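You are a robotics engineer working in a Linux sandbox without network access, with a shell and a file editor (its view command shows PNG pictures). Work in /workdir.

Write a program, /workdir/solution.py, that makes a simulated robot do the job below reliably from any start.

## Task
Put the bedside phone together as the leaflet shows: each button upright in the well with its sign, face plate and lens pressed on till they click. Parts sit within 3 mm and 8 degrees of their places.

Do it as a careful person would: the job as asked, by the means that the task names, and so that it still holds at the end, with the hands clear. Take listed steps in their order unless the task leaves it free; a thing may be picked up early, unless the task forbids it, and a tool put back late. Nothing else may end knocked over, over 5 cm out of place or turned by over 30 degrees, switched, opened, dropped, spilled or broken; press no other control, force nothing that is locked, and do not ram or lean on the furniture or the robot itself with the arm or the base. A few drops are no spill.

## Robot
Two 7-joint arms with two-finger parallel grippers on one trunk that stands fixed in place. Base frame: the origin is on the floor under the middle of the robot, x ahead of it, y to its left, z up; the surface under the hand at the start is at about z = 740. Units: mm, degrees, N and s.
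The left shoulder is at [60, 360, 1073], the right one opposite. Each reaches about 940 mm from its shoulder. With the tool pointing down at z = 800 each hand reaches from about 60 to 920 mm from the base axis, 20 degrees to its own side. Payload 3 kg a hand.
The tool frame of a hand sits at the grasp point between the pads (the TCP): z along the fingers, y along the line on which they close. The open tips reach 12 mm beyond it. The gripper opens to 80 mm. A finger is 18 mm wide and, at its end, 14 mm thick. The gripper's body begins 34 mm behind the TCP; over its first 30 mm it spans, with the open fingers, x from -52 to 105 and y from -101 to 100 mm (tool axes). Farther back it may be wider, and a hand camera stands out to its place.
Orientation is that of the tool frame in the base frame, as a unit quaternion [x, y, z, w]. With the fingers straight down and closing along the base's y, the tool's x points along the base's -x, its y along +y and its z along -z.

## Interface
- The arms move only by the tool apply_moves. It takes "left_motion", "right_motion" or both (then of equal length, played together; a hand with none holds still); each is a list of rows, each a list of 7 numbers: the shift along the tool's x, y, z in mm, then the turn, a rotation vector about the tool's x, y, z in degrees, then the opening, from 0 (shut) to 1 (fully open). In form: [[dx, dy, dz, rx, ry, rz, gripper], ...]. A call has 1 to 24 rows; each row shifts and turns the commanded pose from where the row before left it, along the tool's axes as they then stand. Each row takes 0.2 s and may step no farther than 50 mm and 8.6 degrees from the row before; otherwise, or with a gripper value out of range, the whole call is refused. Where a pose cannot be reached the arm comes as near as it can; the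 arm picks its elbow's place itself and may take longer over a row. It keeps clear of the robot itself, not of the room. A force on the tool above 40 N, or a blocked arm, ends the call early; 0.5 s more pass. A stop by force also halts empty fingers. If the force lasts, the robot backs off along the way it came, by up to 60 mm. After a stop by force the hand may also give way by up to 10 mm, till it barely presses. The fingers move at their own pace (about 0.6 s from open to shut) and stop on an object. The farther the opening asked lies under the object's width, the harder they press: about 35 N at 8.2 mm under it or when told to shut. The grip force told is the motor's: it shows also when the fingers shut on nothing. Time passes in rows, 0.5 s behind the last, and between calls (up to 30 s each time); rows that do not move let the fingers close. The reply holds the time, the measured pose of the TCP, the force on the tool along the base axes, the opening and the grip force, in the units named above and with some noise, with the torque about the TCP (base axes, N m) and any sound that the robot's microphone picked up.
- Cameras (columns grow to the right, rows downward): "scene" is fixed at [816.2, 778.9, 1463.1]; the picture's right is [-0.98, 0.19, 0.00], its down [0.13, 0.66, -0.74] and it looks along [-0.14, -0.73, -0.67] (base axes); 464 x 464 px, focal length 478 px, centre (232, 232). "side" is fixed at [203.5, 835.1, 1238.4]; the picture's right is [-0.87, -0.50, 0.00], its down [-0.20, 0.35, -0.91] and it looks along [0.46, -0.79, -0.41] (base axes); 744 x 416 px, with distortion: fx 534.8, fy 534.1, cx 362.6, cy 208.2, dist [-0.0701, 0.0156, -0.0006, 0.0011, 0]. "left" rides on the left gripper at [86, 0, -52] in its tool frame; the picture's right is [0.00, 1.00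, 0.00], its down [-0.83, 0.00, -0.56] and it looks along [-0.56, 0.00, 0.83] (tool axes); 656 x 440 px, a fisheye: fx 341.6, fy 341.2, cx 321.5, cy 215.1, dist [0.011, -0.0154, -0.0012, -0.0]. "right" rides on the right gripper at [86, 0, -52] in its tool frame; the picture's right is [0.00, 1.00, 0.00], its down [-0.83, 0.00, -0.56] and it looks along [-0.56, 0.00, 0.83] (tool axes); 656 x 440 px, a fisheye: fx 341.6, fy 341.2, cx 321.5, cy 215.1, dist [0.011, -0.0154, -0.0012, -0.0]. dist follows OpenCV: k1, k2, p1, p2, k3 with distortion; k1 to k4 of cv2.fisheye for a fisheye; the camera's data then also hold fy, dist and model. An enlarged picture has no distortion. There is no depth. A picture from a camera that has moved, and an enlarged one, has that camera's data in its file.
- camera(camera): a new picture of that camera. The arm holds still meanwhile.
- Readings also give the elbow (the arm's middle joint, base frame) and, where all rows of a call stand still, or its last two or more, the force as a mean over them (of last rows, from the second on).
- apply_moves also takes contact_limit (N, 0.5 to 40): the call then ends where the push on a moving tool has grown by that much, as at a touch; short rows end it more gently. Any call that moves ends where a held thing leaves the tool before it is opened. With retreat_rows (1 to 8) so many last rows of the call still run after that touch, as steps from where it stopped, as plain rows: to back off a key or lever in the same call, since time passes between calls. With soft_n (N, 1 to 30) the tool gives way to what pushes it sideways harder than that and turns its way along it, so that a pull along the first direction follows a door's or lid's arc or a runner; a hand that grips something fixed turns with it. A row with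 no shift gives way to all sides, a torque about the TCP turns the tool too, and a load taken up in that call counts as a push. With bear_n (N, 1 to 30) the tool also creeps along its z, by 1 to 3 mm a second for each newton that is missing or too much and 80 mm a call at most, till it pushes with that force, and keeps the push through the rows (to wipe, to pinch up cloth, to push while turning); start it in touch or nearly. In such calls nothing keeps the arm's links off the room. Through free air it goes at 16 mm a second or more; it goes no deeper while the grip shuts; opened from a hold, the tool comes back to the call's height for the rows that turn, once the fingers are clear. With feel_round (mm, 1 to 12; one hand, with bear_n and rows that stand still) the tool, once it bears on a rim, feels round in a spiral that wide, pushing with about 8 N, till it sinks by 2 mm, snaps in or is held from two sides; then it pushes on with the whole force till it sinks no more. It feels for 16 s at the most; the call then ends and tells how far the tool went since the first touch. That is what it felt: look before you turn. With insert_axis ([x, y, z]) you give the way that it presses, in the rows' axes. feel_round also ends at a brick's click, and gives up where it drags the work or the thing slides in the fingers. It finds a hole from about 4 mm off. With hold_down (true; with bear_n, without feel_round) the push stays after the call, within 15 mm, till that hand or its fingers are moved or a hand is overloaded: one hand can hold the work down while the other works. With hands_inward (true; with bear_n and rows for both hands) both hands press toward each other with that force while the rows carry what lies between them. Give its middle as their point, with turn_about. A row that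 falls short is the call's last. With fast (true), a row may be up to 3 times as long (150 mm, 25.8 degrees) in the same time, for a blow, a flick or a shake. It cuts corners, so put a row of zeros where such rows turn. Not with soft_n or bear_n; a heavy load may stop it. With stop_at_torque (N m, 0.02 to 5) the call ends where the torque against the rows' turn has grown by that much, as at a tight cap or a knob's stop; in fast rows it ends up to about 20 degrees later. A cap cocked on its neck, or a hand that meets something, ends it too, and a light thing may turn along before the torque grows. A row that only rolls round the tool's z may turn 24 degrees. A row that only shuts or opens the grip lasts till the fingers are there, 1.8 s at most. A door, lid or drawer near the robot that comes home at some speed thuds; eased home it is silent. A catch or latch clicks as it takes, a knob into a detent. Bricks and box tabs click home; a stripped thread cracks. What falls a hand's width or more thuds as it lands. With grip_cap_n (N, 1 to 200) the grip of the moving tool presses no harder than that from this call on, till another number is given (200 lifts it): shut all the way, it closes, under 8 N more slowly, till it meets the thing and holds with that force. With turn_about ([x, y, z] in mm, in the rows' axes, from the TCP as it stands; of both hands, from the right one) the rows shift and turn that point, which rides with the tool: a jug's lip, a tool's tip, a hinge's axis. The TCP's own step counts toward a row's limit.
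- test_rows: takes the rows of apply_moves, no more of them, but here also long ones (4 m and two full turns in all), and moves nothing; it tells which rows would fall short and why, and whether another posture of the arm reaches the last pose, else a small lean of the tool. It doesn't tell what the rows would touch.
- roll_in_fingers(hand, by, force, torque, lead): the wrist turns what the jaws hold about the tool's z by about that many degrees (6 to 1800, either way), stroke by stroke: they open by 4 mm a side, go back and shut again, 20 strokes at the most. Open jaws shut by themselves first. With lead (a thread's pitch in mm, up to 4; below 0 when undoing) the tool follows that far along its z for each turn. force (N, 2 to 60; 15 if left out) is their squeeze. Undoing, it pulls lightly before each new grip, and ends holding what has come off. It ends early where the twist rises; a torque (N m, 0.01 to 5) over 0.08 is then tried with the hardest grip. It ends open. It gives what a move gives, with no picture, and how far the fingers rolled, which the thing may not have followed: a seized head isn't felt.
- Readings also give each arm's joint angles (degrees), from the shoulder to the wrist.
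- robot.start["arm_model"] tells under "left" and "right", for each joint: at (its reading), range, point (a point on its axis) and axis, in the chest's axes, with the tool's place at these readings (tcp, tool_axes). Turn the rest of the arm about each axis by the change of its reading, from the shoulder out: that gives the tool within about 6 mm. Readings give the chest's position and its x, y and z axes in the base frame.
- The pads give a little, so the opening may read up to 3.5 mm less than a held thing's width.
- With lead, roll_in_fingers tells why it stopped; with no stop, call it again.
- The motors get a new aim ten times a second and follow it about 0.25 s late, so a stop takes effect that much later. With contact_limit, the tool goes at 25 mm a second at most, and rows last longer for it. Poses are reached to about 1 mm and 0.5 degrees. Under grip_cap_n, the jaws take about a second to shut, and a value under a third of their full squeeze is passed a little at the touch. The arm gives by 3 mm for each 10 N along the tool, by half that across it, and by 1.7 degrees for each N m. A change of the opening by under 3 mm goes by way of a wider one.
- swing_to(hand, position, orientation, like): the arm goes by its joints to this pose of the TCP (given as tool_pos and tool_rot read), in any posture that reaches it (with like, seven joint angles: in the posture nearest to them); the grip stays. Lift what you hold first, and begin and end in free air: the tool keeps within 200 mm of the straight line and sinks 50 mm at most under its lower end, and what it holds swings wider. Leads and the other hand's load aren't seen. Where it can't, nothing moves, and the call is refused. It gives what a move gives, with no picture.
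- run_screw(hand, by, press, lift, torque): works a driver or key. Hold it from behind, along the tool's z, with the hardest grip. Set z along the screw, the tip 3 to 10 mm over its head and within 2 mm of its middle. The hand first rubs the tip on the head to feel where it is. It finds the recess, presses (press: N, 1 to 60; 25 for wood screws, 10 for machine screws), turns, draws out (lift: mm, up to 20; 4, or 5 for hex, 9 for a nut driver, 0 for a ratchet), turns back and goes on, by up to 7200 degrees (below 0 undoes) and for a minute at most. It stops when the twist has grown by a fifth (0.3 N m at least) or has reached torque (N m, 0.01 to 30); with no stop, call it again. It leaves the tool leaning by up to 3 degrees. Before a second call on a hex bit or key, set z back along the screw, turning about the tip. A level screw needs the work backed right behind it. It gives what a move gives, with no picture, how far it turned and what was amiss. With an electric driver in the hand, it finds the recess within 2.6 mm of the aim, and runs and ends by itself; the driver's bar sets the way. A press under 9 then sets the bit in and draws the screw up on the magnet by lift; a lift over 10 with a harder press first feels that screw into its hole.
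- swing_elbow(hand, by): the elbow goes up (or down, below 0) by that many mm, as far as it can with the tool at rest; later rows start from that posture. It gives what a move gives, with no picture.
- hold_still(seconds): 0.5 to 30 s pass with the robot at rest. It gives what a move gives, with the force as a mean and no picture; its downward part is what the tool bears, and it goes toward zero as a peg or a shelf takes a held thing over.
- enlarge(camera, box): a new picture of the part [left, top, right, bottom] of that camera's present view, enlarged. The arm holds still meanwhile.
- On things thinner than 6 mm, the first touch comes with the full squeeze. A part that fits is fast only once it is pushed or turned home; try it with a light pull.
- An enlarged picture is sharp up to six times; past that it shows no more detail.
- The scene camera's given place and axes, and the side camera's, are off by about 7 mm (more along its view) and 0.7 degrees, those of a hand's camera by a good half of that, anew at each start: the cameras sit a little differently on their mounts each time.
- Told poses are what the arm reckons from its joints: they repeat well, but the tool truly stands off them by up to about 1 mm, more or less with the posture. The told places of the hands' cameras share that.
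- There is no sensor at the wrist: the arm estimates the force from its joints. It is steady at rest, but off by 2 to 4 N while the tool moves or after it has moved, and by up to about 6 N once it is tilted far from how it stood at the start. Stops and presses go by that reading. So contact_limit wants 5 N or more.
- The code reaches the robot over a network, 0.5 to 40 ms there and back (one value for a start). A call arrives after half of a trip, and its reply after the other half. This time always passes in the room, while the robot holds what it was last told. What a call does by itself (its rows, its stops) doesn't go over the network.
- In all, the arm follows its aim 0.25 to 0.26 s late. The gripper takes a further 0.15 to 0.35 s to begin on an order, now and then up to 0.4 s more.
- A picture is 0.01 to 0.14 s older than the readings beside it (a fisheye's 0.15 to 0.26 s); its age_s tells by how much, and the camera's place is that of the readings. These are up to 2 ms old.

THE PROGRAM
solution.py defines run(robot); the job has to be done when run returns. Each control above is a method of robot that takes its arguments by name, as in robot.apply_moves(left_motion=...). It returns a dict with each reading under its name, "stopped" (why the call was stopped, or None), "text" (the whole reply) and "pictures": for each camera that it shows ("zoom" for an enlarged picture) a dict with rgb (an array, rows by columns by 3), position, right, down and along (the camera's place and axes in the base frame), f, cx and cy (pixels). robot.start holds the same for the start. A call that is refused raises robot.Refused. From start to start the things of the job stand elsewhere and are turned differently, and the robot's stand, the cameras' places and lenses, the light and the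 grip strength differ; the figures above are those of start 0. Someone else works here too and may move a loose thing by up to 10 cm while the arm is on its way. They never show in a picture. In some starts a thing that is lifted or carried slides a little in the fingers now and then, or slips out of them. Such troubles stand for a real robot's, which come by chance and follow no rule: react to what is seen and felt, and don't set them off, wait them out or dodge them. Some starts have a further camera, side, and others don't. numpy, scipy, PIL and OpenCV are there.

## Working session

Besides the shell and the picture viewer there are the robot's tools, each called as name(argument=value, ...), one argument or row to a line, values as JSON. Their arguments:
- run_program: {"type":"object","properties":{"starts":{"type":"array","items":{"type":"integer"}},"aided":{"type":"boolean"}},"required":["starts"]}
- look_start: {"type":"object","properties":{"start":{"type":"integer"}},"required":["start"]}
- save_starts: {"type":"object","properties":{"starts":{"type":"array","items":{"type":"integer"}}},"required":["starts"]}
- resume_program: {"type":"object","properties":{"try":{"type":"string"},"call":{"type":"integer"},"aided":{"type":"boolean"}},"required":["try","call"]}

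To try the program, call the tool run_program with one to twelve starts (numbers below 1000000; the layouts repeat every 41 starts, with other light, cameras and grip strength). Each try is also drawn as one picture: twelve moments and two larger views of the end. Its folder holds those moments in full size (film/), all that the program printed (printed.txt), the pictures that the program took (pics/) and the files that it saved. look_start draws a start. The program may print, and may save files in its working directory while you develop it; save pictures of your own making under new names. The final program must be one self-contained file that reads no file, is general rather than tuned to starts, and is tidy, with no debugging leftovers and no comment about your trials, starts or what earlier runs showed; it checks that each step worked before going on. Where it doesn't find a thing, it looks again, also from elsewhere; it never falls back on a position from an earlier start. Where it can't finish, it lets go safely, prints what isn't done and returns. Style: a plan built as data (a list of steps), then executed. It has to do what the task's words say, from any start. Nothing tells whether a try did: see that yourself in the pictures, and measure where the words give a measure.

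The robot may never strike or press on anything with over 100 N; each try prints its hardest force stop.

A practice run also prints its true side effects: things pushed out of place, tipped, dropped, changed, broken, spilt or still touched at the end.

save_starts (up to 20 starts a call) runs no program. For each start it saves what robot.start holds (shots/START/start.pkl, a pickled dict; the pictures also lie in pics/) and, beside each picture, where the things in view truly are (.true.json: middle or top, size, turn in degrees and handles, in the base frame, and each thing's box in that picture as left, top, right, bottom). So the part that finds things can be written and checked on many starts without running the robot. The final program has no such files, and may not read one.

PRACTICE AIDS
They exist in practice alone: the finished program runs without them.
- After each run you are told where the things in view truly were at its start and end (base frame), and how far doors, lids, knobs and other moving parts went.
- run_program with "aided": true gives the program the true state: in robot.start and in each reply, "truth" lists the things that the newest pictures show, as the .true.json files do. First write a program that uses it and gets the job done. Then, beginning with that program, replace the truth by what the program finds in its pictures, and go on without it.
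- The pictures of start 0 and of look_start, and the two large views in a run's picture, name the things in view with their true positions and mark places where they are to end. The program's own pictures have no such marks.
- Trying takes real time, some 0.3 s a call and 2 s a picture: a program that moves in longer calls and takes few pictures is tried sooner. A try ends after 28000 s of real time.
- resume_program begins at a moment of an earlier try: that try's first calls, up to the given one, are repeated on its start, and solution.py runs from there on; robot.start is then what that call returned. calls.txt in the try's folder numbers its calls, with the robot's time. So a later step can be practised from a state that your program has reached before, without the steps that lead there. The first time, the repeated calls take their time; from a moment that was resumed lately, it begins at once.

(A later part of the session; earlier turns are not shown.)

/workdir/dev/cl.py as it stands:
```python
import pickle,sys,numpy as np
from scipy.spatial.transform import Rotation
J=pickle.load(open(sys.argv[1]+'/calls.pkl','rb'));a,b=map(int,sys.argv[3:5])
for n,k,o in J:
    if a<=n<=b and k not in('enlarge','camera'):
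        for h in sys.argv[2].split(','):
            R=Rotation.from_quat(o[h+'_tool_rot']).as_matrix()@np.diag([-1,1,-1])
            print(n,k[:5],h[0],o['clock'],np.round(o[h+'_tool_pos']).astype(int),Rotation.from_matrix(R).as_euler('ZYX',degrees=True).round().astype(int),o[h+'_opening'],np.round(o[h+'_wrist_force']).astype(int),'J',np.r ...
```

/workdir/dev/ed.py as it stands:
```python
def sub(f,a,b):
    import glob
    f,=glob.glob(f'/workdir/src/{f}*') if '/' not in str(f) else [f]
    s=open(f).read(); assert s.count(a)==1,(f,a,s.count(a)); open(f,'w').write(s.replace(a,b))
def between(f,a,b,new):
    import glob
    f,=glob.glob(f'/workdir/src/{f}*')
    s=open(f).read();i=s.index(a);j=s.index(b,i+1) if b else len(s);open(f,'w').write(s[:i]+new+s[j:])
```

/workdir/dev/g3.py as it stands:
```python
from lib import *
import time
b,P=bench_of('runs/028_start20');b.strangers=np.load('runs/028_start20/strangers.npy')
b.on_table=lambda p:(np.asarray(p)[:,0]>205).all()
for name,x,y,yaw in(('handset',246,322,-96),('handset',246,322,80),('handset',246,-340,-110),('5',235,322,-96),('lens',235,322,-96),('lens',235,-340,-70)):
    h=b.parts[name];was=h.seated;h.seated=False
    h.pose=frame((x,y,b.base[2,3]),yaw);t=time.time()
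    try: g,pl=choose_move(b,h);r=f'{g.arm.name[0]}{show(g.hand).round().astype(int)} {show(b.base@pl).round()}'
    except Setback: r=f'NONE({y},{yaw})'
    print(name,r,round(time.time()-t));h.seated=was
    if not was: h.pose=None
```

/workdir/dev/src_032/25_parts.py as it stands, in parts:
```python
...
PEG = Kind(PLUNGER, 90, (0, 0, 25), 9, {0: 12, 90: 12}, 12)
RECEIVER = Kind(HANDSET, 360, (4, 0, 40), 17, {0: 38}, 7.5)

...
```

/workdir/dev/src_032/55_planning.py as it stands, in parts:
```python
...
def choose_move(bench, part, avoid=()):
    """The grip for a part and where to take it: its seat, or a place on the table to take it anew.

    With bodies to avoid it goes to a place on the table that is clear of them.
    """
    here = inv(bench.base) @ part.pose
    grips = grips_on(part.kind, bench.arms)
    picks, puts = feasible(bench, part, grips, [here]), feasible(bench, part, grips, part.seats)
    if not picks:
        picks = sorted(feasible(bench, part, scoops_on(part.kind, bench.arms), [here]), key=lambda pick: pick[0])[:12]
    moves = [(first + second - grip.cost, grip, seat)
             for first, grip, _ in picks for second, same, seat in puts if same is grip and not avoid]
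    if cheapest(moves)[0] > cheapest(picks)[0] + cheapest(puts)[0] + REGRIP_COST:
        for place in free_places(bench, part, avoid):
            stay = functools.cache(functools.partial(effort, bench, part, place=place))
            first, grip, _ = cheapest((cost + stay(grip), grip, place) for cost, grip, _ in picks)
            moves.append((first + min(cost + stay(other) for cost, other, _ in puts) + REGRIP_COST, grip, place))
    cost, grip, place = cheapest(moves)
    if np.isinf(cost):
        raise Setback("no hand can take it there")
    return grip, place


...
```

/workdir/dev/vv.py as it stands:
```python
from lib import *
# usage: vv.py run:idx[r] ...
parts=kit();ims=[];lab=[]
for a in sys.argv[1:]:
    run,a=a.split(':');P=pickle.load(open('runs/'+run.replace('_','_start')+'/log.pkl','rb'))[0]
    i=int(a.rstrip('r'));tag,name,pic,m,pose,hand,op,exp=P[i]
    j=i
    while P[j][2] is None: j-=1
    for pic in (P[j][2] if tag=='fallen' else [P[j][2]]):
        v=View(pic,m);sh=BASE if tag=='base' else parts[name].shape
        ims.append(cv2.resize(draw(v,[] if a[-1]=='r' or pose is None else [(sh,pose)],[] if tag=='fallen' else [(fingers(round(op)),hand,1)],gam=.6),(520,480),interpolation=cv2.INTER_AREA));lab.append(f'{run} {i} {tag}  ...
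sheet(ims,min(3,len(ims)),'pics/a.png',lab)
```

View /workdir/pics/a.png

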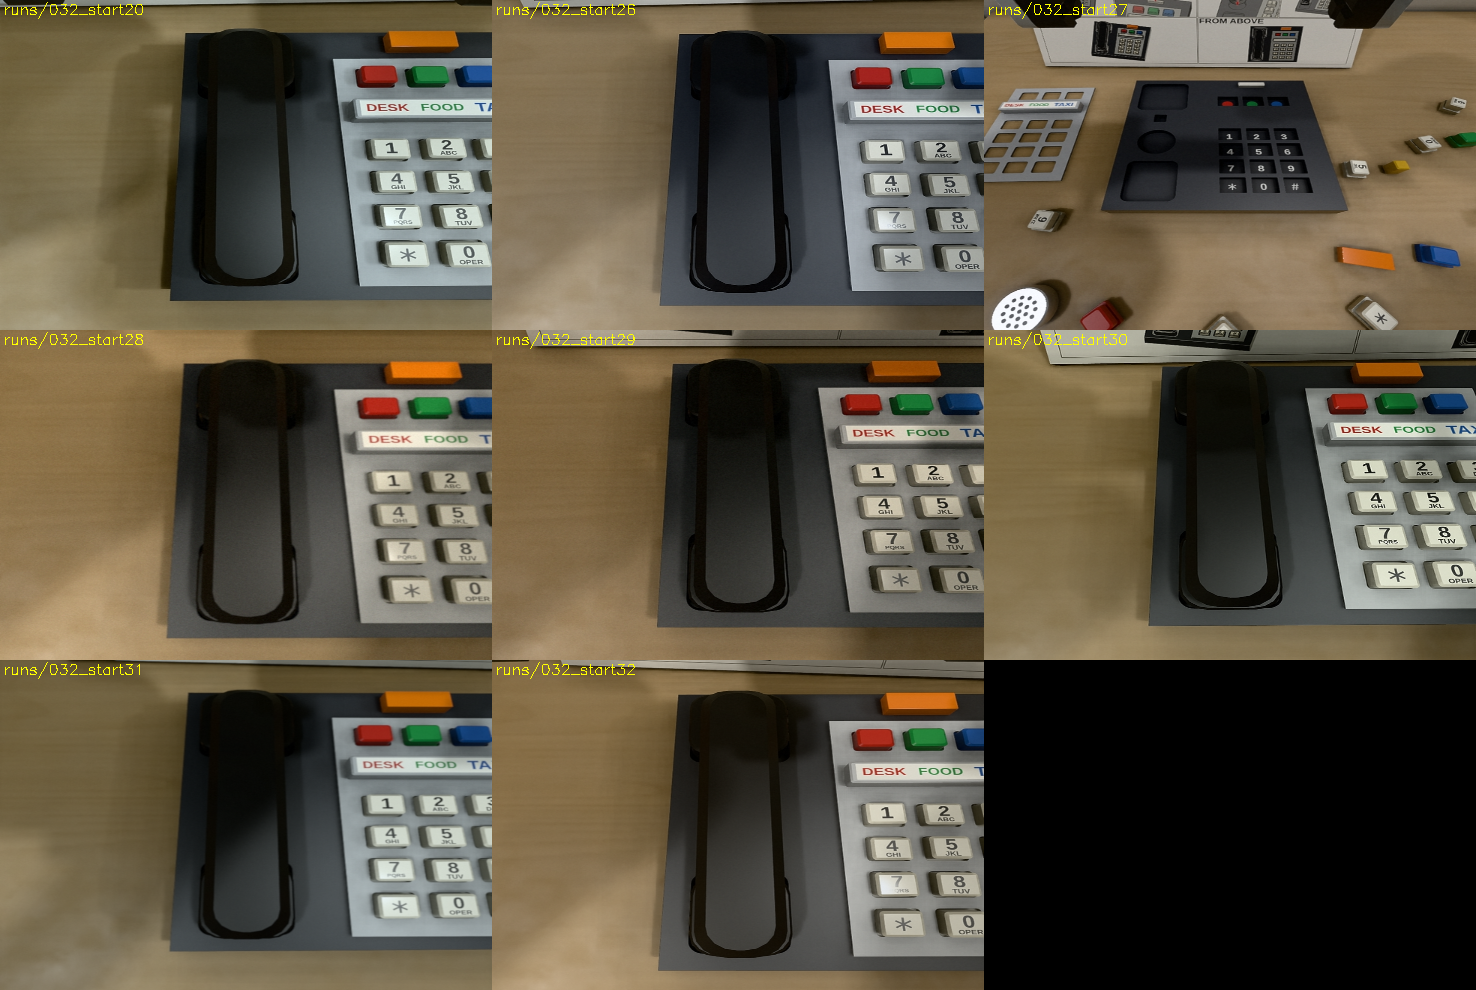

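```bash
cd /workdir; grep -E "^(lens|face|sounder)" runs/032_start30/log.txt | cut -c1-600; grep -h "^lens" runs/0[23]*/log.txt | grep -o "^lens @[0-9]* . \[[^]]*\]\|base#[0-9]* [^]]*\]\|wiggle" | tr '\n' ' ' | sed 's/lens @[0-9]*/\n/g' | cut -c1-80 | awk 'NF>4' | sort -k2,2 | awk '{printf "%s %s %s %s %s %s | ", $1,$2,$3,$5,$6,$11}'; python dev/vv.py 032_30:91 032_30:91r 032_30:98
```

```text
face plate @339 l [-180 10] w16 STAGE[-75 -225] pick#82 0.78[-0.4 1.7 0.6 0.0 0.0 0.5] grip 15.40 held#83 0.71[-1.3 -0.3 0.3 -0.1 0.1 0.3] down 0 [0.3 0.4 0.4] seat#84 0.70[-0.1 -0.1 0.0 0.0 0.0 -0.0]
face plate @353 l [-90 -20] w16 pick#85 0.79[0.9 -0.9 0.0 0.0 0.0 0.2] grip 15.40 held#86 0.65[0.4 -0.4 0.7 0.3 0.3 -0.4] base#87 0.75[0.6 -0.6 0.6 0.1 0.2 -0.0] down 6 [-0.2 0.1 5.7] seat#88 0.73[0.4 -0.7 1.6 0.1 0.4 -0.2] <<369 {'heard': 'snap'}>> press [-0.2 0.7 -0.2]
lens @371 l [180 30] w37.8 pick#89 0.80[-0.5 -0.2 0.6 0.0 0.0 0.7] grip 37.40 held#90 0.73[1.0 -0.1 -0.4 0.0 -0.0 -0.2] base#91 0.47[1.0 2.3 -0.3 0.0 -0.1 0.0] follow [-1.0 -2.3 0.0] down 0 [0.8 -0.6 6.6] wiggle [0.9 -0.6 6.5] wiggle [0.2 -1.1 4.3] seat#92 0.58[0.9 2.1 0.5 -0.1 0.7 1.2] seat#93 0.37[0.7 -2.0 0.5 -0.0 -0.1 -0.1] fallen#94 0.66[91 -38 41] lean 10
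lens @400 l [-91 40] wNone STAGE[-180 -75] pick#95 0.93[-1.1 -1.0 0.1 -0.0 0.0 0.2] grip 37.20 down 0 [-0.0 -0.1 -0.1] n:lens.87
lens @414 l [180 30] w37.8 pick#96 0.81[-1.0 -0.9 0.0 0.0 0.0 0.2] grip 37.20 held#97 0.81[-0.0 -1.1 -0.5 -0.2 0.2 -0.3] base#98 0.46[-0.2 0.1 -0.2 -0.0 0.1 0.0] down 0 [-0.3 0.4 1.0] <<424 {'heard': 'snap'}>> seat#99 0.89[-0.5 0.6 -0.1 -0.0 -0.4 -0.0]
sounder @426 l [0 0] w36 pick#100 0.92[0.8 0.2 0.0 0.0 0.0 0.1] grip 34.80 held#101 0.89[0.5 -0.2 0.3 -0.5 -0.0 -0.0] base#102 0.75[1.7 2.2 0.2 -0.2 0.2 0.0] follow [1.7 2.2 0.0] down 0 [-0.0 0.1 0.3] seat#103 0.91[-0.3 -0.4 0.1 -0.2 0.1 -0.0]
l [-0 -10] 0.65[-0.3 -0.5  | l [-0 -20] 0.56[-0.6 -0.4  | l [-0 0] 0.56[-1.0 0.0  | l [-0 0] 0.58[-0.0 0.8  | l [-0 0] 0.60[-0.5 -0.6  | l [0 -10] 0.74[0.5 -0.5  | r [0 -20] 0.68[-0.2 0.3  | r [0 0] 0.75[-0.1 0.7  | r [0 0] 0.82[-0.6 0.7  | r [0 10] 0.64[0.0 0.0  | l [180 10] 0.51[-1.9 -0.1  | l [180 10] 0.42[0.9 0.1  | l [180 10] 0.44[0.1 -0.0  | l [180 10] 0.42[-0.8 0.5  | l [180 10] 0.44[0.0 -0.4  | l [180 10] 0.47[-1.6 -0.6  | l [180 10] 0.52[-0.5 -0.0  | l [180 20] 0.56[-0.6 -0.6 wiggle | l [180 20] 0.66[-0.8 -0.0  | l [180 20] 0.50[0.8 -0.1  | l [180 30] 0.47[-1.4 0.8  | l [180 30] 0.53[-0.8 0.1  | l [180 30] 0.56[-1.1 -0.4  | l [180 30] 0.60[0.9 0.2  | l [180 30] 0.61[-1.1 0.1  | l [180 30] 0.49[1.7 0.0  | l [180 30] 0.48[-1.7 -0.2  | l [180 30] 0.45[-0.6 -0.1  | l [180 30] 0.47[1.0 2.3 wiggle | l [180 30] 0.46[-0.9 -0.0  | l [180 30] 0.46[-0.2 0.1  | l [180 38] 0.48[0.2 -0.3  | r [180 20] 0.42[-0.2 1.0  | r [180 30] 0.47[0.6 1.4  | r [180 38] 0.76[0.2 -0.3  | r [180 38] 0.80[-0.4 -0.3  | r [180 38] 0.49[0.6 0.0  | r [180 38] 0.50[-0.4 -0.7  | 
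```

View /workdir/pics/a.png

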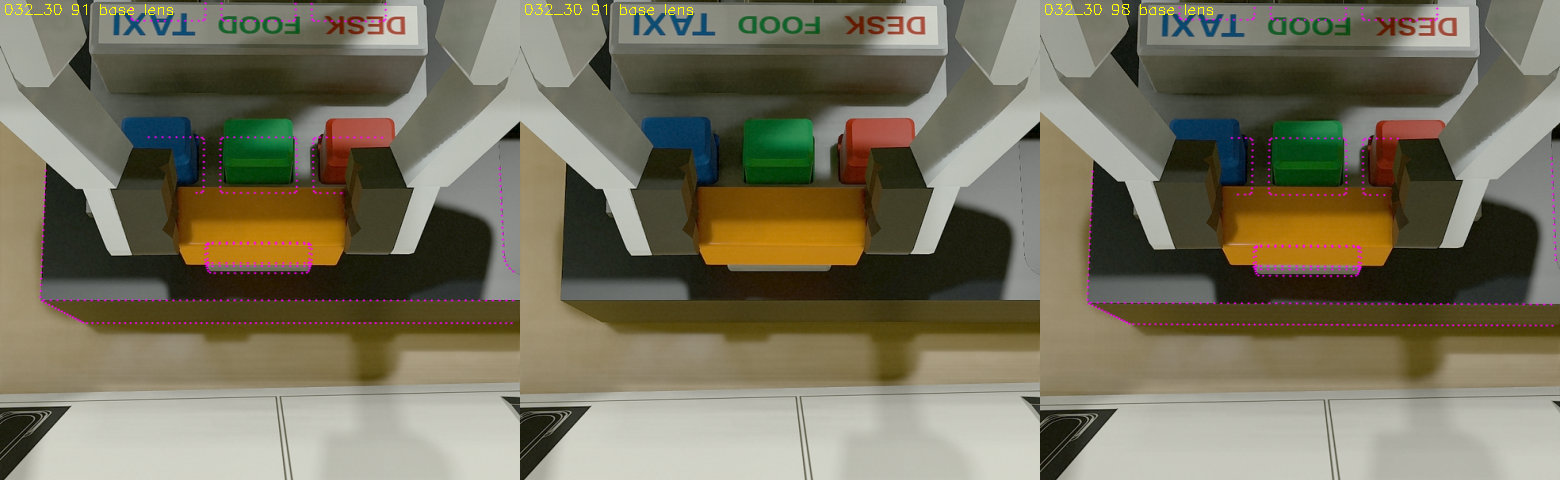

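```bash
cd /workdir; grep "^handset" runs/028_start22/log.txt | cut -c1-500; python dev/cl.py runs/028_start22 left 345 353 | cut -c1-200; grep -h "^handset" runs/0[123]*/log.txt | grep -o "^handset @[0-9]* . \[[^]]*\]\|held#[0-9]* [^]]*\]\|left the tool; the commanded pose is now the measured one>>" | tr '\n' ' ' | sed 's/handset @[0-9]*/\n/g' | awk '{printf "%s %s %s z%s | ", $1,$2,$3,$7}'; ls runs/028_start22 runs/029_start22
```

```text
handset @345 l [180 0] w38 pick#93 0.72[-0.1 1.0 0.0 0.0 0.0 0.0] grip 37.60 <<351 {'heard': 'thud, thud'}>> <<351 stopped in row 12 (left hand): the held thing left the tool; the commanded pose is now the measured one>> !! stopped in row 12 (left hand): the held thing left the tool; the commanded pose is now the measured one rebase 0.55 fallen#94 0.14[67 298 59] lean 19 fallen#95 0.15[69 295 52] lean 19 fallen#96 0.14[54 266 55] lean 23 !! it wasn't found
346 apply l 593.1 [720 395 829] [-19   0   0] 49.6 [ 2  0 -1] J [ 10  39 -14 101  14  42 -31] E [ 320  335 1269]
348 apply l 594.6 [720 394 803] [-19   0   0] 49.6 [ 0 -1  1] J [  9  42 -13 101  14  39 -31] E [ 330  335 1256]
349 apply l 597.0 [719 394 774] [-19   0   0] 49.6 [2 0 1] J [  9  45 -13  99  14  37 -31] E [ 340  334 1239]
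350 apply l 598.5 [719 394 774] [-19   0   0] 37.6 [1 1 0] J [  9  45 -13  99  14  37 -31] E [ 340  334 1239]
351 apply l 601.3 [712 342 843] [-51   0   0] 0.0 [ 2 -2  0] J [ 10  35  -9 104   8  41 -54] E [ 308  331 1283]
352 apply l 603.0 [712 343 843] [-51   0   0] 45.6 [2 0 0] J [ 10  35  -9 104   8  41 -54] E [ 308  331 1283]
353 apply l 605.4 [712 343 908] [-51   0   0] 45.6 [ 1 -2  0] J [ 10  29  -9 104   6  48 -53] E [ 283  335 1310]
   z | l [0 10] z1.6 | l [0 0] z0.9 | l [0 0] z0.4 | l [0 0] z1.2 | l [180 0] z-4.8 | l [0 0] z0.0 | l [0 0] z0.0 | l [0 0] z0.4 | l [180 0] z-0.1 | l [0 -10] z0.7 | l [0 0] z0.4 | l [180 -10] z0.9 | l [0 0] z | l [0 0] z | l [180 -10] z0.9 | l [0 0] z0.4 | l [-90 20] z0.2 | l [0 0] z0.3 | l [180 -10] z0.7 | l [-90 -20] z0.6 | l [180 0] z0.1 | l [0 0] z0.7 | l [-90 20] z0.6 | l [0 0] z0.4 | l [0 10] z0.4 | l [0 10] z0.1 | l [-90 -20] z0.3 | l [180 0] z | l [-139 -9] z | l [0 0] z0.6 | l [-150 53] z | l [0 -10] z0.5 | l [180 0] zthe | l [180 0] z0.9 | l [0 0] zthe | l [0 0] z-2.5 | l [0 0] z0.3 | l [180 0] z0.2 | l [180 0] z0.3 | l [-103 28] z | l [0 10] z-6.1 | l [0 10] z0.8 | l [0 0] z0.4 | l [0 0] z1.0 | l [0 -10] z0.4 | l [0 20] z0.7 | l [0 0] z0.8 | runs/028_start22:
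calls.pkl
calls.txt
film
film.png
log.pkl
log.txt
pics
printed.txt
solution.py
strangers.npy

runs/029_start22:
calls.txt
film
film.png
pics
printed.txt
solution.py
```

View /workdir/runs/029_start22/film.png

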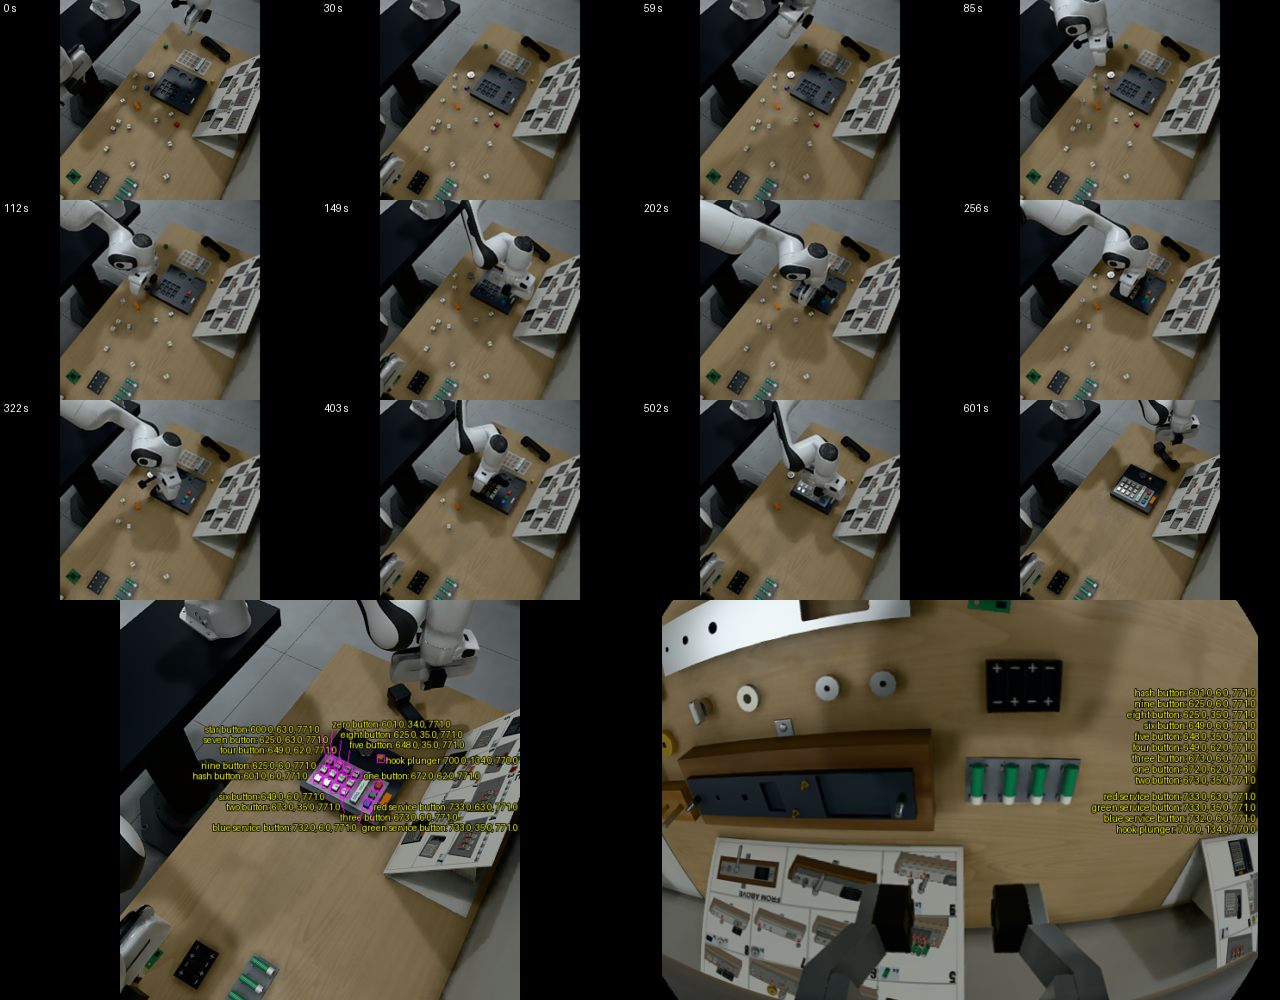

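```bash
cd /workdir; cat src/30_views.py src/35_finding.py src/37_spotting.py
```

```text
# ---------------------------------------------------------------- pictures

class View:
    """A hand camera's picture, with the pose of the camera corrected for its mount."""

    def __init__(self, picture, mount=np.zeros(7)):
        self.rgb = np.asarray(picture["rgb"], np.float32)
        self.told_focal = np.array([picture["f"], picture.get("fy", picture["f"])], float)
        self.centre = np.array([picture["cx"], picture["cy"]], float)
        self.fisheye = picture["dist"] if picture.get("model") == "fisheye" else None
        axes = np.column_stack([picture["right"], picture["down"], picture["along"]])
        self.told = frame(picture["position"])
        self.told[:3, :3] = Rotation.from_matrix(axes).as_matrix()
        self.tones = cv2.GaussianBlur(16 * np.sqrt(self.rgb + 8), (0, 0), 1.0)
        self.set_mount(mount)

    def set_mount(self, mount):
        """mount: the camera's shift and turn off its told pose, and the error of its focal length in per cent."""
        self.pose = self.told @ nudge(mount)
        self.focal = self.told_focal * (1 + mount[6] / 100)
        self.eye = self.pose[:3, 3]

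    def project(self, points):
        local = (np.asarray(points, float) - self.eye) @ self.pose[:3, :3]
        if self.fisheye is None:
            return local[..., :2] / np.maximum(local[..., 2:], 1e-3) * self.focal + self.centre
        radius = norm(local[..., :2], axis=-1, keepdims=True) + 1e-9
        angle = np.minimum(np.arctan2(radius, local[..., 2:]), 1.5)
        bent = angle * np.polyval([*self.fisheye[::-1], 1], angle ** 2)
        return local[..., :2] / radius * bent * self.focal + self.centre

    def shows(self, points, border=4):
        pixels = self.project(points)
        return ((pixels > border) & (pixels < np.array(self.rgb.shape[1::-1]) - 1 - border)).all(-1)

    def slide(self, points, z):
        """The points moved along their lines of sight to a height."""
        return self.eye + (points - self.eye) * (z - self.eye[2]) / (points[..., 2:] - self.eye[2])

    def colours(self, points):
        return sample(self.rgb, self.project(points))


def sample(image, pixels):
    """The image at a table of pixel positions."""
    pixels = np.asarray(pixels, np.float32)
    table = pixels.reshape(len(pixels), -1, 2)
    values = cv2.remap(image, table, None, cv2.INTER_LINEAR, borderMode=cv2.BORDER_REPLICATE)
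    return values.reshape(pixels.shape[:-1] + image.shape[2:])


def grid(length, width, pitch, z=0.0):
    """Points of a level rectangle, laid out as seen from above with x upward."""
    xs, ys = (pitch * ((round(side / pitch) - 1) / 2 - np.arange(round(side / pitch))) for side in (length, width))
    return np.stack(np.broadcast_arrays(xs[:, None], ys[None, :], z), -1)


class EdgeScan:
    """How strongly a picture changes across each expected edge, within a reach (mm) to both sides."""

    def __init__(self, view, shape, pose, reach, screens=()):
        self.view = view
        self.points, tangents = shape.outline(pose, view, screens)
        self.count = len(self.points)
        if not self.count:
            return
        world = carry(pose, self.points)
        self.pixels = view.project(world)
        along = view.project(world + tangents @ pose[:3, :3].T) - self.pixels
        self.across = unit(along[:, ::-1] * (1, -1))
        self.scale = np.median(view.focal[0] / norm(world - view.eye, axis=1))
        pitch = max(0.75, reach * self.scale / 30)
        steps = int(np.ceil(reach * self.scale / pitch)) + 3
        offsets = np.arange(-steps, steps + 1) * pitch
        lines = self.pixels[:, None] + offsets[None, :, None] * self.across[:, None]
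        tones = np.mean([sample(view.tones, lines + side * shape.spacing * along[:, None])
                         for side in np.linspace(-0.45, 0.45, 7)], axis=0)
        slope = norm(ndimage.gaussian_filter1d(tones, 1.0, axis=1, order=1), axis=2)
        grain = max(np.percentile(slope, 30), 0.1)
        before, here, after = slope[:, :-2], slope[:, 1:-1], slope[:, 2:]
        crest = (here >= before) & (here > after)
        fine = np.where(crest, (before - after) / (2 * (before - 2 * here + after) - 1e-9), 0)
        self.offsets = (offsets[1:-1] + fine * pitch) / self.scale
        self.strength = crest * here ** 2 / (here ** 2 + min(4 * grain, 4.0) ** 2)
        self.strength *= (here / (ndimage.maximum_filter1d(here, 9, axis=1) + 1e-9)) ** 2

    def shift(self, pose):
        """How far (mm) a pose puts each point across its edge."""
        return ((self.view.project(carry(pose, self.points)) - self.pixels) * self.across).sum(1) / self.scale

    def match(self, pose, blur):
        """For each point: the offset of the picture's edge near it, and the trust in that."""
        blur = max(blur, 0.7 / self.scale)
        weights = self.strength * np.exp(-0.5 * ((self.offsets - self.shift(pose)[:, None]) / blur) ** 2)
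        favour = weights ** 2 + 1e-12
        return (favour * self.offsets).sum(1) / favour.sum(1), weights.max(1)


class Found(NamedTuple):
    pose: np.ndarray
    share: float


FLAT = (50, 50, 0, 0, 0, 50)
INDEPENDENT_EDGES = 14


def fit(view, shape, pose, freedom=FLAT, reach=2.0, screens=(), expected=None, pivot=None, others=()):
    """Moves a shape onto its edges in a view and any others. Returns the pose and the share of edges that were met.

    freedom: how far it may plausibly be from the expected pose, along (mm) and about (degrees) the axes of
    the pivot. That is a frame on the shape, level and in its middle unless one is given.
    """
    freedom = np.array(freedom, float)
    free = np.flatnonzero(freedom)
    pivot = inv(pose) @ frame(carry(pose, shape.middle), heading(pose)) if pivot is None else pivot
    home, back = inv((pose if expected is None else expected) @ pivot), inv(pivot)
    probes = [pivot @ nudge(0.01 * np.eye(6)[axis]) @ back for axis in free]
    for span, blurs in ((2 * reach, np.geomspace(reach / 2, 0.25, 9)), (1.0, (0.25, 0.2, 0.15, 0.12))):
        scans = [EdgeScan(each, shape, pose, span, screens) for each in (view, *others)]
        if min(scan.count for scan in scans) < 10:
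            return Found(pose, 0.0)
        for blur in blurs:
            stiffness = np.diag(freedom[free] ** -2)
            pull = -stiffness @ step_of(home @ pose @ pivot)[free]
            for scan in scans:
                now = scan.shift(pose)
                target, trust = scan.match(pose, blur)
                slopes = np.column_stack([(scan.shift(pose @ probe) - now) / 0.01 for probe in probes])
                weighted = slopes.T * trust / (trust.sum() + 1) * INDEPENDENT_EDGES / (0.2 + blur / 2) ** 2
                stiffness += weighted @ slopes
                pull += weighted @ (target - now)
            step = np.zeros(6)
            step[free] = np.linalg.solve(stiffness, pull)
            pose = pose @ pivot @ nudge(step) @ back
    return Found(pose, np.mean([scan.match(pose, 0.25)[1].mean() for scan in scans]))


def best(fits):
    return max(fits, key=lambda found: found.share, default=Found(None, 0.0))


# ---------------------------------------------------------------- finding things

def edge_maps(view, scale, pitch):
    """For eight directions: how clearly an edge runs across it near each pixel of a reduced picture."""
    zoom = min(1.0, 2.0 / (scale * pitch))
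    tones = cv2.resize(view.tones, None, fx=zoom, fy=zoom, interpolation=cv2.INTER_AREA)
    du, dv = (cv2.Sobel(tones, cv2.CV_32F, *order, scale=1 / 8) for order in ((1, 0), (0, 1)))
    slopes = np.array([norm(du * np.cos(a) + dv * np.sin(a), axis=2) for a in np.arange(8) * np.pi / 8])
    slopes = np.clip(slopes - 1.5 * np.roll(slopes, 4, axis=0), 0, None)
    return ndimage.maximum_filter(slopes / (slopes + 2.5), (1, 2, 2)), zoom


def search(view, shape, poses, radius, pitch=1.0, keep=3, screens=(), freedom=FLAT):
    """Tries the poses at level shifts within a radius, and returns fits of the likeliest."""
    scale = view.focal[0] / norm(carry(poses[0], shape.middle) - view.eye)
    maps, zoom = edge_maps(view, scale, pitch)
    shifts = grid(2 * radius + pitch, 2 * radius + pitch, pitch).reshape(-1, 3)
    trials = []
    for pose in poses:
        points, tangents = shape.outline(pose, view, screens)
        if len(points) < 20:
            continue
        skip = 1 + len(points) // 250
        world, tangents = carry(pose, points[::skip]), tangents[::skip] @ pose[:3, :3].T
        along = view.project(world + tangents) - view.project(world)
        bins = np.round(np.arctan2(along[:, 0], -along[:, 1]) * 8 / np.pi).astype(int) % 8
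        pixels = (view.project(world + shifts[:, None]) * zoom).astype(int).clip(0, np.array(maps.shape[:0:-1]) - 1)
        scores = maps[bins, pixels[..., 1], pixels[..., 0]].mean(1)
        trials.append((scores.max(), shifted(pose, *shifts[scores.argmax()])))
    trials.sort(key=lambda trial: -trial[0])
    return [fit(view, shape, pose, freedom, 1.5 * pitch, screens) for _, pose in trials[:keep]]


def blobs(mask, points, least, most):
    """The points of each patch of a mask whose area (mm2) lies between two bounds."""
    labels, count = ndimage.label(mask)
    areas = np.bincount(labels.ravel(), minlength=count + 1) * norm(points[0, 0] - points[0, 1]) ** 2
    return [points[labels == label] for label in range(1, count + 1) if least <= areas[label] <= most]


def box_of(points):
    """The pose (x along the longer side), length and width of the rectangle round level points."""
    middle, (length, width), angle = cv2.minAreaRect(points[:, :2].astype(np.float32))
    return frame((*middle, points[0, 2]), angle + 90 * (width > length)), max(length, width), min(length, width)


def spot_base(view, table):
    """Rough poses of dark squares of the base's size, the likeliest first."""
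    points = grid(900, 1300, 4, table + DECK) + (750, 0, 0)
    red = np.log(view.colours(points)[..., 0] + 5)
    seen = view.shows(points)
    found = []
    for darker in (0.5, 0.8):
        dark = ndimage.binary_closing(seen & (red < np.percentile(red[seen], 70) - darker), iterations=2)
        for patch in blobs(ndimage.binary_opening(dark, np.ones((25, 25))), points, 25000, 70000):
            pose, length, width = box_of(patch)
            found.append((abs(length - 220) + abs(width - 210), frame((*pose[:2, 3], table), wrap(heading(pose), 90))))
    return [pose for _, pose in sorted(found, key=lambda item: item[0])]


LOOSE = (10, 10, 10, 2, 2, 5)


def find_base(view, rough, radius):
    """The fit of the bare base near a rough pose, in a view that may be off in height too."""
    starts = [found.pose for rise in range(-12, 13, 6) for found in
              search(view, BASE, [rough @ frame((0, 0, rise), turn) for turn in range(-4, 5, 2)], radius, 2.5, 1)]
    return best(fit(view, BASE, fit(view, BASE, start, LOOSE, 4.0).pose, LOOSE, 1.5) for start in starts)


def calibrate(sightings, landmarks=()):
    """The camera's mount and the base's pose that agree best with what the camera saw.

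    sightings: (view, fitted pose of the base); landmarks: (view, shape, fitted pose, known pose).
    """
    seen = [(view, BASE, pose, None) for view, pose in sightings] + list(landmarks)
    scans = [EdgeScan(view, shape, pose, 1.0) for view, shape, pose, _ in seen]
    matches = [(*scan.match(pose, 0.25), known) for scan, (_, _, pose, known) in zip(scans, seen)]
    level = frame(sightings[0][1][:3, 3], heading(sightings[0][1]))
    spread = np.array([5, 5, 5, 0.5, 0.5, 0.5, 1, 30, 30, 30, 0.1, 0.1, 5])

    def errors(unknown):
        misses = []
        for scan, (target, trust, known) in zip(scans, matches):
            scan.view.set_mount(unknown[:7])
            misses.append((scan.shift(level @ nudge(unknown[7:]) if known is None else known) - target) * trust)
        return np.concatenate(misses + [10 * unknown / spread])

    solved = least_squares(errors, np.zeros(13), method="lm").x
    return solved[:7], level @ frame(solved[7:10], solved[12])


WOOD = np.array([200.0, 163.0, 112.0])
HUES = {"red": 2, "orange": 27, "yellow": 45, "green": 130, "blue": 218}


def paints_of(colours):
    """The name of the paint of each colour in a table."""
    hue, saturation, _ = cv2.split(cv2.cvtColor(colours.astype(np.float32), cv2.COLOR_RGB2HSV))
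    nearest = np.abs(wrap(hue[..., None] - list(HUES.values()))).argmin(-1)
    return np.where(saturation > 0.36, np.array(list(HUES))[nearest], "grey")


def peaks(values, least, window):
    """The cells of a map's peaks, the highest first."""
    cells = np.argwhere((values > least) & (values == ndimage.maximum_filter(values, window)))
    return sorted(map(tuple, cells), key=lambda cell: -values[cell])


def smooth_over(values, known, spread):
    """The known cells of a map, blurred and spread over the others."""
    weights = np.where(known, 1, 1e-4).astype(np.float32)
    values = np.where(known[..., None], values, np.median(values[known], axis=0)) * weights[..., None]
    return cv2.GaussianBlur(values, (0, 0), spread) / cv2.GaussianBlur(weights, (0, 0), spread)[..., None]


class TableMap:
    """A view laid out as a map: where the table is bare, and which paint covers it elsewhere."""

    PITCH, HEIGHT = 1.5, 12.0

    def __init__(self, view, middle, radius, screens):
        self.points = grid(2 * radius, 2 * radius, self.PITCH, self.HEIGHT) + middle
        self.eye, self.ground = view.eye, view.slide(self.points, middle[2])
        self.seen = view.shows(self.points)
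        for shape, pose, margin in screens:
            self.seen &= ~shape.hides(pose, self.ground.reshape(-1, 3), self.eye, margin).reshape(self.seen.shape)
        colours = cv2.GaussianBlur(view.colours(self.points), (0, 0), 0.8)
        logs, warmth = np.log(colours + 8), (colours[..., 0] - colours[..., 2]) * self.seen
        change = logs - np.median(logs[warmth >= np.percentile(warmth, 85)], axis=0)
        self.shade, green, blue = np.moveaxis(change, 2, 0)
        tinted = self.seen & (self.shade - green < 0.12)
        wood = tinted & (np.abs(self.shade - blue) < 0.22)
        for spread in (30, 15):
            change = logs - smooth_over(logs, wood & tinted, spread)
            red, green, blue = np.moveaxis(change, 2, 0)
            pale = blue - red > 0.15
            warm = ndimage.binary_closing((red - green > 0.3) | (red - blue + red.clip(None, 0.15) > 0.35))
            wood = ~ndimage.binary_dilation(pale | warm, iterations=2)
        covered = pale | warm | ~self.seen
        self.bare = self.seen & wood
        self.table = ndimage.binary_fill_holes(self.bare & (self.shade > -0.9))
        self.things = self.seen & covered & ~ndimage.grey_opening(covered, 47, mode="constant", cval=1)
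        self.paints = paints_of(np.exp(change) * WOOD)
        self.paints[pale & ~warm] = "grey"
        self.pale = self.seen & pale

    def marks(self, layer, points):
        """Which points lie on cells that are set in one of the map's layers."""
        cells = np.round((self.points[0, 0] - points)[:, :2] / self.PITCH).astype(int)
        return np.pad(layer, (0, 1))[tuple(cells.clip(-1, len(layer)).T)]

    def strangers(self, bodies):
        """Points on the things that are none of the bodies."""
        cells = ndimage.binary_opening(self.things & self.pale, iterations=3)[::3, ::3]
        points, ground = self.points[::3, ::3][cells], self.ground[::3, ::3][cells]
        return points[~np.any([shape.hides(pose, ground, self.eye, 8) for shape, pose in bodies], axis=0)]

    def spots(self):
        """(point, radius, length of its patch) for each place where a small part may lie."""
        patches, _ = ndimage.label(ndimage.binary_opening(self.things, iterations=2))
        found = []
        for paint in np.unique(self.paints[self.things]):
            depth = ndimage.distance_transform_edt((patches > 0) & (self.paints == paint)) * self.PITCH
            depth = ndimage.gaussian_filter(depth, 1.5) * (patches > 0)
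            while depth.max() > 3:
                cell = np.unravel_index(depth.argmax(), depth.shape)
                box, length, _ = box_of(self.points[patches == patches[cell]])
                found.append((box[:3, 3] if length < 48 else self.points[cell], depth.max(), length))
                depth[(norm(self.points - self.points[cell], axis=2) < 21) | (patches == patches[cell]) & (length < 48)] = 0
        return found

    def slabs(self, shape, dark):
        """Rough poses of pale or dark rectangles of a large part's size that stand out from what is round them."""
        feature = (self.shade / -1.5).clip(0, 1) * (self.seen & ~self.bare) if dark else self.things & self.pale
        feature = cv2.blur(feature.astype(np.float32), (3, 3))[::3, ::3]
        patch, yaws = grid(238.5, 238.5, 3 * self.PITCH), range(0, 180, 6)
        scores = []
        for yaw in yaws:
            beyond = (np.abs(carry(frame(yaw=-yaw), patch)) - shape.size / 2)[..., :2].max(-1)
            inside, margin = beyond < -3, (beyond > 0) & (beyond < 12)
            scores.append(cv2.filter2D(feature, -1, inside / inside.sum() - margin / margin.sum(),
                                       borderType=cv2.BORDER_CONSTANT))
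        return [frame(self.points[::3, ::3][cell], yaws[np.argmax(scores, axis=0)[cell]])
                for cell in peaks(np.max(scores, axis=0), 0.25, 25)[:2]]


def spots_on_base(view, base, paint, bodies):
    """Points over the base that show a paint or, for grey, something small and pale that is none of the bodies."""
    deck = carry(base, grid(*BASE.size[:2] - 4, 1.5, DECK))
    colours = view.colours(deck)
    light = colours.max(-1) / np.percentile(view.rgb.max(-1), 90)
    if paint == "grey":
        for shape, pose in bodies:
            light[shape.hides(pose, deck.reshape(-1, 3), view.eye, 1.0).reshape(light.shape)] = 0
        light = ndimage.white_tophat(light, 29)
    density = ndimage.gaussian_filter(ndimage.grey_opening(light * (paints_of(colours) == paint), 4), 5)
    return [view.slide(deck[cell], base[2, 3] + DECK + 12) for cell in peaks(density, 0.1, 15)[:2]]
```

```bash
cd /workdir; cat src/38_reading.py; cat dev/t5.py; cat dev/t7.py
```

```text
SIGNS = "123456789*0#"
SIGN_PITCH = 0.6
SIGN_ART = """
.................. .................. .................. .................. .................. ..................
.................. ......+####....... ......+####....... .........###...... .....#######...... .......####+......
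.................. .....+######...... .....+######...... ........+###...... .....###++++...... ......######......
.......++++....... .....##+..##+..... .....##+..##+..... .......+####...... .....##........... .....+##..+#......
......+###+....... .....++...##+..... ..........##+..... .......##+##...... .....##........... .....##+..........
.....#####+....... .........+##+..... .........+##...... ......+#+.##...... .....######+...... .....##++#+.......
.....#+.##+....... .........###...... .......+###....... .....+#+..##...... .....#######+..... .....#######......
........##+....... .......+###....... ........++##...... .....##...##...... .....++...###..... .....##+..###.....
........##+....... ......+##+........ ..........+#+..... ....+##+++##+..... ..........+##..... .....##...+##.....
........##+....... .....+##+......... .....++...+##..... ....+########+.... .....++...+##..... .....##+..+##.....
........##+....... .....###.......... .....##+..+#+..... .........+##...... ....+##+.+##+..... .....+##..##+.....
........##+....... ....+########..... .....+######...... ..........##...... .....#######...... ......######......
........##+....... ....+#######+..... .......++++....... ..........#+...... ......+###+....... .......+##+.......
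........##+....... .................. .................. .................. .................. ..................
.....+++###++..... .......++....+.... .................. .....+............ ....+............. ..................
....+########+.... ...+#..#+#+.#+++.. ...+++.++...#+.... ....#+++++.++++... ....++++.#.++..... ..#..#+#+.+.#+++..
.....+++++++++.... ...+++.#+#.++..... ...+..++++..#..... ...++.+++#+#+++... .....++##..++..... ..#++#+##.+++..#..
.................. ..+##+.#.++++..... ...+..+++...#++... ...++.+#+#.++++... .....++#++.++..... ..++++++.##++..#..
.................. ..+..++#+++.++#... ...+++.++++.+..... ....++++++.++++... ...#++++.#++#++... ..++++.+.+#.++++..
.................. .................. .................. .................. .................. ..................
.................. .................. .................. .................. .................. ..................
.....#######+..... ......+####+...... ......+###+....... .................. ......+####....... ..................
.....########..... .....+##+###...... .....+######...... .................. ......######...... ..................
..........##+..... .....##+..##+..... .....##+..##+..... .........+........ .....##+..##+..... .......++...#.....
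.........+##...... .....##+..##+..... .....##...##+..... ........+#........ .....##...+#+..... .......#+..+#.....
.........##....... .....+##++##...... .....##...###..... ........+#........ .....##...+##..... .......#...##.....
........##+....... ......+####+...... .....##+.+###..... ....+...+#...++... .....##...+##..... ......+#+..#+.....
........##........ .....+##++##+..... .....+#######..... ...+##..+#..##+... .....##...+##..... ....+#########....
.......##+........ .....##...+##..... .......++.+#+..... .....##+##+##+.... .....##...+##..... .....+##+++#+.....
.......##+........ .....##...+##..... ..........##+..... ......+####+...... .....##+..##+..... ......#+..+#......
......+##......... .....##+..###..... .....##+.+##...... .......####+...... .....+##.+##...... ......#...#+......
......+##......... .....+######...... .....+#####+...... .....+######+..... ......#####+...... ....+##+++##+.....
......+##......... .......+#++....... ......+###+....... ...+##+.+#.+##+... .......+##+....... ....#########+....
.................. .................. .................. ...++...+#...++... .................. .....#+..+#.......
.................. ...+++............ .................. ........+#........ .................. .....#+..+#.......
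..#+++++++++++++.. ...+#+++.++++.+... +.#++++++.++++++#+ ........+#........ +#+#.#++++#+++#+#. .....#...#+.......
..#+++..+#+#.+++.. ....+.++.++.+.+... #+#++..#+..##..++. ........++........ #..++#++++#+++#.++ .....+...+........
..+..+++++.+.+++.. ....+.++.++.+++... +#+##.+#+..++..+.. .................. ++.++#++.++..+#+#. ..................
.......#.......... ....+..+++..+#.... +#.++.+.++.++.+#++ .................. .+++.+...+#++++.+. ..................
.................. .................. .................. .................. .................. ..................
"""
SIGN_INK = np.array([[".+#".index(dot) for dot in word] for word in SIGN_ART.split()],
                    np.float32).reshape(2, 20, 6, 18).swapaxes(1, 2).reshape(12, 20, 18)


def read_sign(view, pose):
    """The sign on a key, or None if it isn't clear, and the key's pose turned so that the sign is upright."""
    face = view.colours(carry(pose, grid(13.2, 12.0, SIGN_PITCH / 3, KEY.handle[2]))).mean(-1)
    face = cv2.GaussianBlur(-face, (0, 0), 0.8)
    scores = []
    for sign, ink in zip(SIGNS, SIGN_INK):
        ink = cv2.resize(ink, None, fx=3, fy=3)
        scores.append(max((cv2.matchTemplate(face, np.rot90(ink, turn // 90), cv2.TM_CCOEFF_NORMED).max(), sign, turn)
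                          for turn in (0, 180)))
    (second, *_), (first, sign, turn) = sorted(scores)[-2:]
    clear = first > 0.7 and 1 - first < 0.75 * (1 - second)
    return (sign, pose @ frame(yaw=turn)) if clear else (None, pose)


def paint_shares(view, shape, pose):
    """For each paint, how much of a part it covers."""
    points = np.stack([shape.middle + scale * (shape.points[::3] - shape.middle) for scale in (0.5, 0.7, 0.85)])
    colours = view.colours(carry(pose, points))
    paints = np.where(colours.max(-1) > 0.4 * np.median(view.rgb[::8, ::8].max(-1)), paints_of(colours), "grey")
    return {paint: np.mean(paints == paint) for paint in HUES}


def name_of(view, kind, pose):
    """Which part a fitted shape is, or None if that isn't clear, and its pose."""
    shares = paint_shares(view, kind.shape, pose)
    if kind is KEY:
        paint = max(("red", "green", "blue"), key=shares.get)
        return (paint, pose) if shares[paint] > 0.3 else read_sign(view, pose)
    if kind in (CAP, PEG) and shares["orange"] + shares["yellow"] < 0.25:
        return None, pose
    return {CAP: "lens", PEG: "plunger", DISC: "sounder", SHEET: "face plate", RECEIVER: "handset"}[kind], pose


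def small_part_at(view, point, table, screens):
    """The kind of small part that best fits what stands on the table at a point, and that fit."""
    fits = {}
    for kind in (KEY, CAP, DISC, PEG):
        poses = [frame((*point[:2], table), yaw) for yaw in np.arange(0, kind.period, 7.5)]
        fits[kind] = best(search(view, kind.shape, poses, 12, screens=screens))
        if fits[KEY].share > 0.6:
            break
    return max(fits.items(), key=lambda item: item[1].share)


def large_part_at(view, shape, rough, screens):
    """The fits of a large part near a rough pose, one for each way round."""
    turns = range(-12, 13, 3)
    return [best(search(view, shape, [rough @ frame(yaw=end + turn) for turn in turns], 24, 2, 1, screens))
            for end in (0, 180)]


TUMBLED = (20, 20, 10, 30, 30, 30)


def tumbles(kind, point):
    """Poses of a part with its middle at a point, turned every way."""
    return [frame(point, yaw, tilt) @ frame(yaw=spin) @ frame(-kind.shape.middle)
            for tilt in range(0, 181, 18) for spin in range(0, kind.period, 15)
            for yaw in np.linspace(0, 360, max(1, round(22 * np.sin(np.radians(tilt)))), endpoint=False)]


def lying_at(first, second, kind, point, table, screens):
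    """The fit to two views of a part that lies on its side or its head on the table, about under a point."""
    poses = [frame(point, yaw, tilt) @ frame(yaw=spin) @ frame(-kind.shape.middle)
             for tilt, spin in ((kind.side, 0), (kind.side, 90), (180, 0)) for yaw in range(0, 360, 8)]
    poses = [shifted(pose, z=table - bottom(kind.shape, pose)) for pose in poses]
    return best(fit(first, kind.shape, pose, FLAT, 2.0, screens, others=[second])
                for pose, _ in search(first, kind.shape, poses, 15, 1.0, 20, screens))


def tipped_at(first, second, point, base, screens):
    """The fit to two views of a key that has tipped over in the well nearest to a point."""
    well = min((base @ frame((*well, DECK + 4)) for well in WELLS.values()), key=lambda well: norm(well[:3, 3] - point))
    poses = [well @ frame(yaw=side) @ frame((shift, 0, 0), 0, tilt) @ frame(yaw=-side) @ frame(-BUTTON.middle)
             for side in range(0, 360, 90) for shift in (1, 2, 3) for tilt in (40, 52)]
    return best(fit(first, BUTTON, pose, TUMBLED, 2.0, screens, others=[second]) for pose in poses)


def landings(part, table):
    """Poses in which a large part may have come down under its trail: on the base, or leaning on something."""
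    return [frame((*pose[:2, 3], table + DECK), heading(pose) + turn, pitch, roll)
            for pose in part.trail for turn in range(-12, 13, 4) for pitch in (-12, 0, 12) for roll in (-20, 0, 20)]


def locate(first, second, shape, poses, radius, screens):
    """Fits to two views of a shape that may lie anyhow, at about the height of the poses."""
    def agreement(pose):
        scan = EdgeScan(second, shape, pose, 2.0, screens)
        return scan.count and scan.match(pose, 0.8)[1].mean()

    fits = []
    rough = search(first, shape, poses, radius, 2.0, 40, screens, TUMBLED)
    for pose, _ in sorted(rough, key=lambda found: -found.share)[:12]:
        ray = unit(carry(pose, shape.middle) - first.eye)
        pose = max((shifted(pose, *depth * ray) for depth in range(-24, 25, 2)), key=agreement)
        fits.append(fit(first, shape, pose, TUMBLED, 2.0, screens, others=[second]))
    return fits


def buried(shape, place):
    """Whether a shape would reach into the table or the body of the base."""
    points = carry(place, shape.points)
    room = np.maximum(BASE.distance(np.eye(4), points), -HOLLOWS.distance(np.eye(4), points))
    return min(room.min(), points[:, 2].min()) < -3.5


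_put=put;_F={};_R=[]
def put(bench,part,grip,held,place):
    arm=grip.arm
    if not _R:
        _R.append(np.random.default_rng(SEED+int(abs(sum(arm.robot.start['left_tool_pos']))*10)));r=_R[0]
        for n in [*r.choice(list(WELLS),3,replace=False),*r.choice(['face plate','lens','sounder','plunger','handset'],2,replace=False)]: _F[str(n)]=1
    r=_R[0]
    if part.name not in _F or not grip.width or not is_seat(place): return _put(bench,part,grip,held,place)
    _F.pop(part.name);entry=part.kind.entry
    goal=shifted(arm.base@place,z=max(entry+10,DECK+17-place[2,3]))@inv(held);load=carry(held,part.shape.corners)
    f=1 if r.random()<.4 else r.uniform(.3,1)
    if f<1:
        W=arm.way(arm.aim,goal,5);hand=W[int(f*len(W))];hand=shifted(hand,z=arm.base[2,3]+54+np.ptp(load)/12-carry(hand,load)[:,2].min())
    else: hand=shifted(goal,*r.normal(0,1.5,2))
    bench.travel(arm,hand,load);tr=arm.trail
    LOG('DROP',f,carry(inv(arm.base)@hand@held,part.shape.middle))
    arm.set_grip(arm.opening+14);arm.move((shifted(hand,z=60),20));arm.set_grip(0);arm.trail=tr
    raise Setback('TEST DROP')
def LOG(*a): pass
def run(robot):
    arm=Arm.__new__(Arm);arm.robot,arm.name,arm.reply,arm.side,arm.shoulder,arm.clicked=robot,'left',robot.start,1,np.array([60,360,1073.]),False
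    arm.aim=arm.pose;h=arm.pose
    def say(): r=arm.reply;print(r['clock'],r['left_tool_pos'],r['left_opening'],r['left_finger_force'],r.get('heard'),r['stopped'])
    arm.grip=0;arm.move(rest=3,**OPT);say()
    if EASE: arm.grip=arm.opening-EASE;arm.move(rest=3);say()
    g=frame((675,134,843),-180)
    arm.move((shifted(h,z=69),12.5),(g,25));say()
    for k in range(3):
        r=robot.camera(camera='left');print(r.get('heard'))
```

```bash
cd /workdir; cat > /tmp/e.py <<'EOF'
import sys; sys.path.insert(0,'dev')
from ed import *
sub('25','(4, 0, 40), 17,','(4, 0, 40), 22,')
sub('55','''    if not picks:
        picks = sorted''','''    if avoid and not puts:
        puts = [(grip.cost, grip, None) for grip in grips]
    if not picks:
        picks = sorted''')
EOF
python /tmp/e.py && dev/mk && python dev/g3.py
```

```text
handset l[  5   1  32  -4   9 -22] [ 310. -175.  741. -135.    0.    0.] 2
handset l[   6   -1   34 -167  -29  -25] [ 310. -175.  741.  -45.    0.    0.] 2
handset r[  2   0  33 180  38   0] [ 310. -175.  741. -135.    0.    0.] 1
5 l[ 0  2 28 90 38  0] [ 295. -145.  741. -135.    0.    0.] 4
lens l[ 0  2 18 90 38  0] [ 295. -145.  741.  180.    0.    0.] 3
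lens r[ 2  0 18  0 54  0] [ 295. -145.  741.    0.    0.    0.] 2
```

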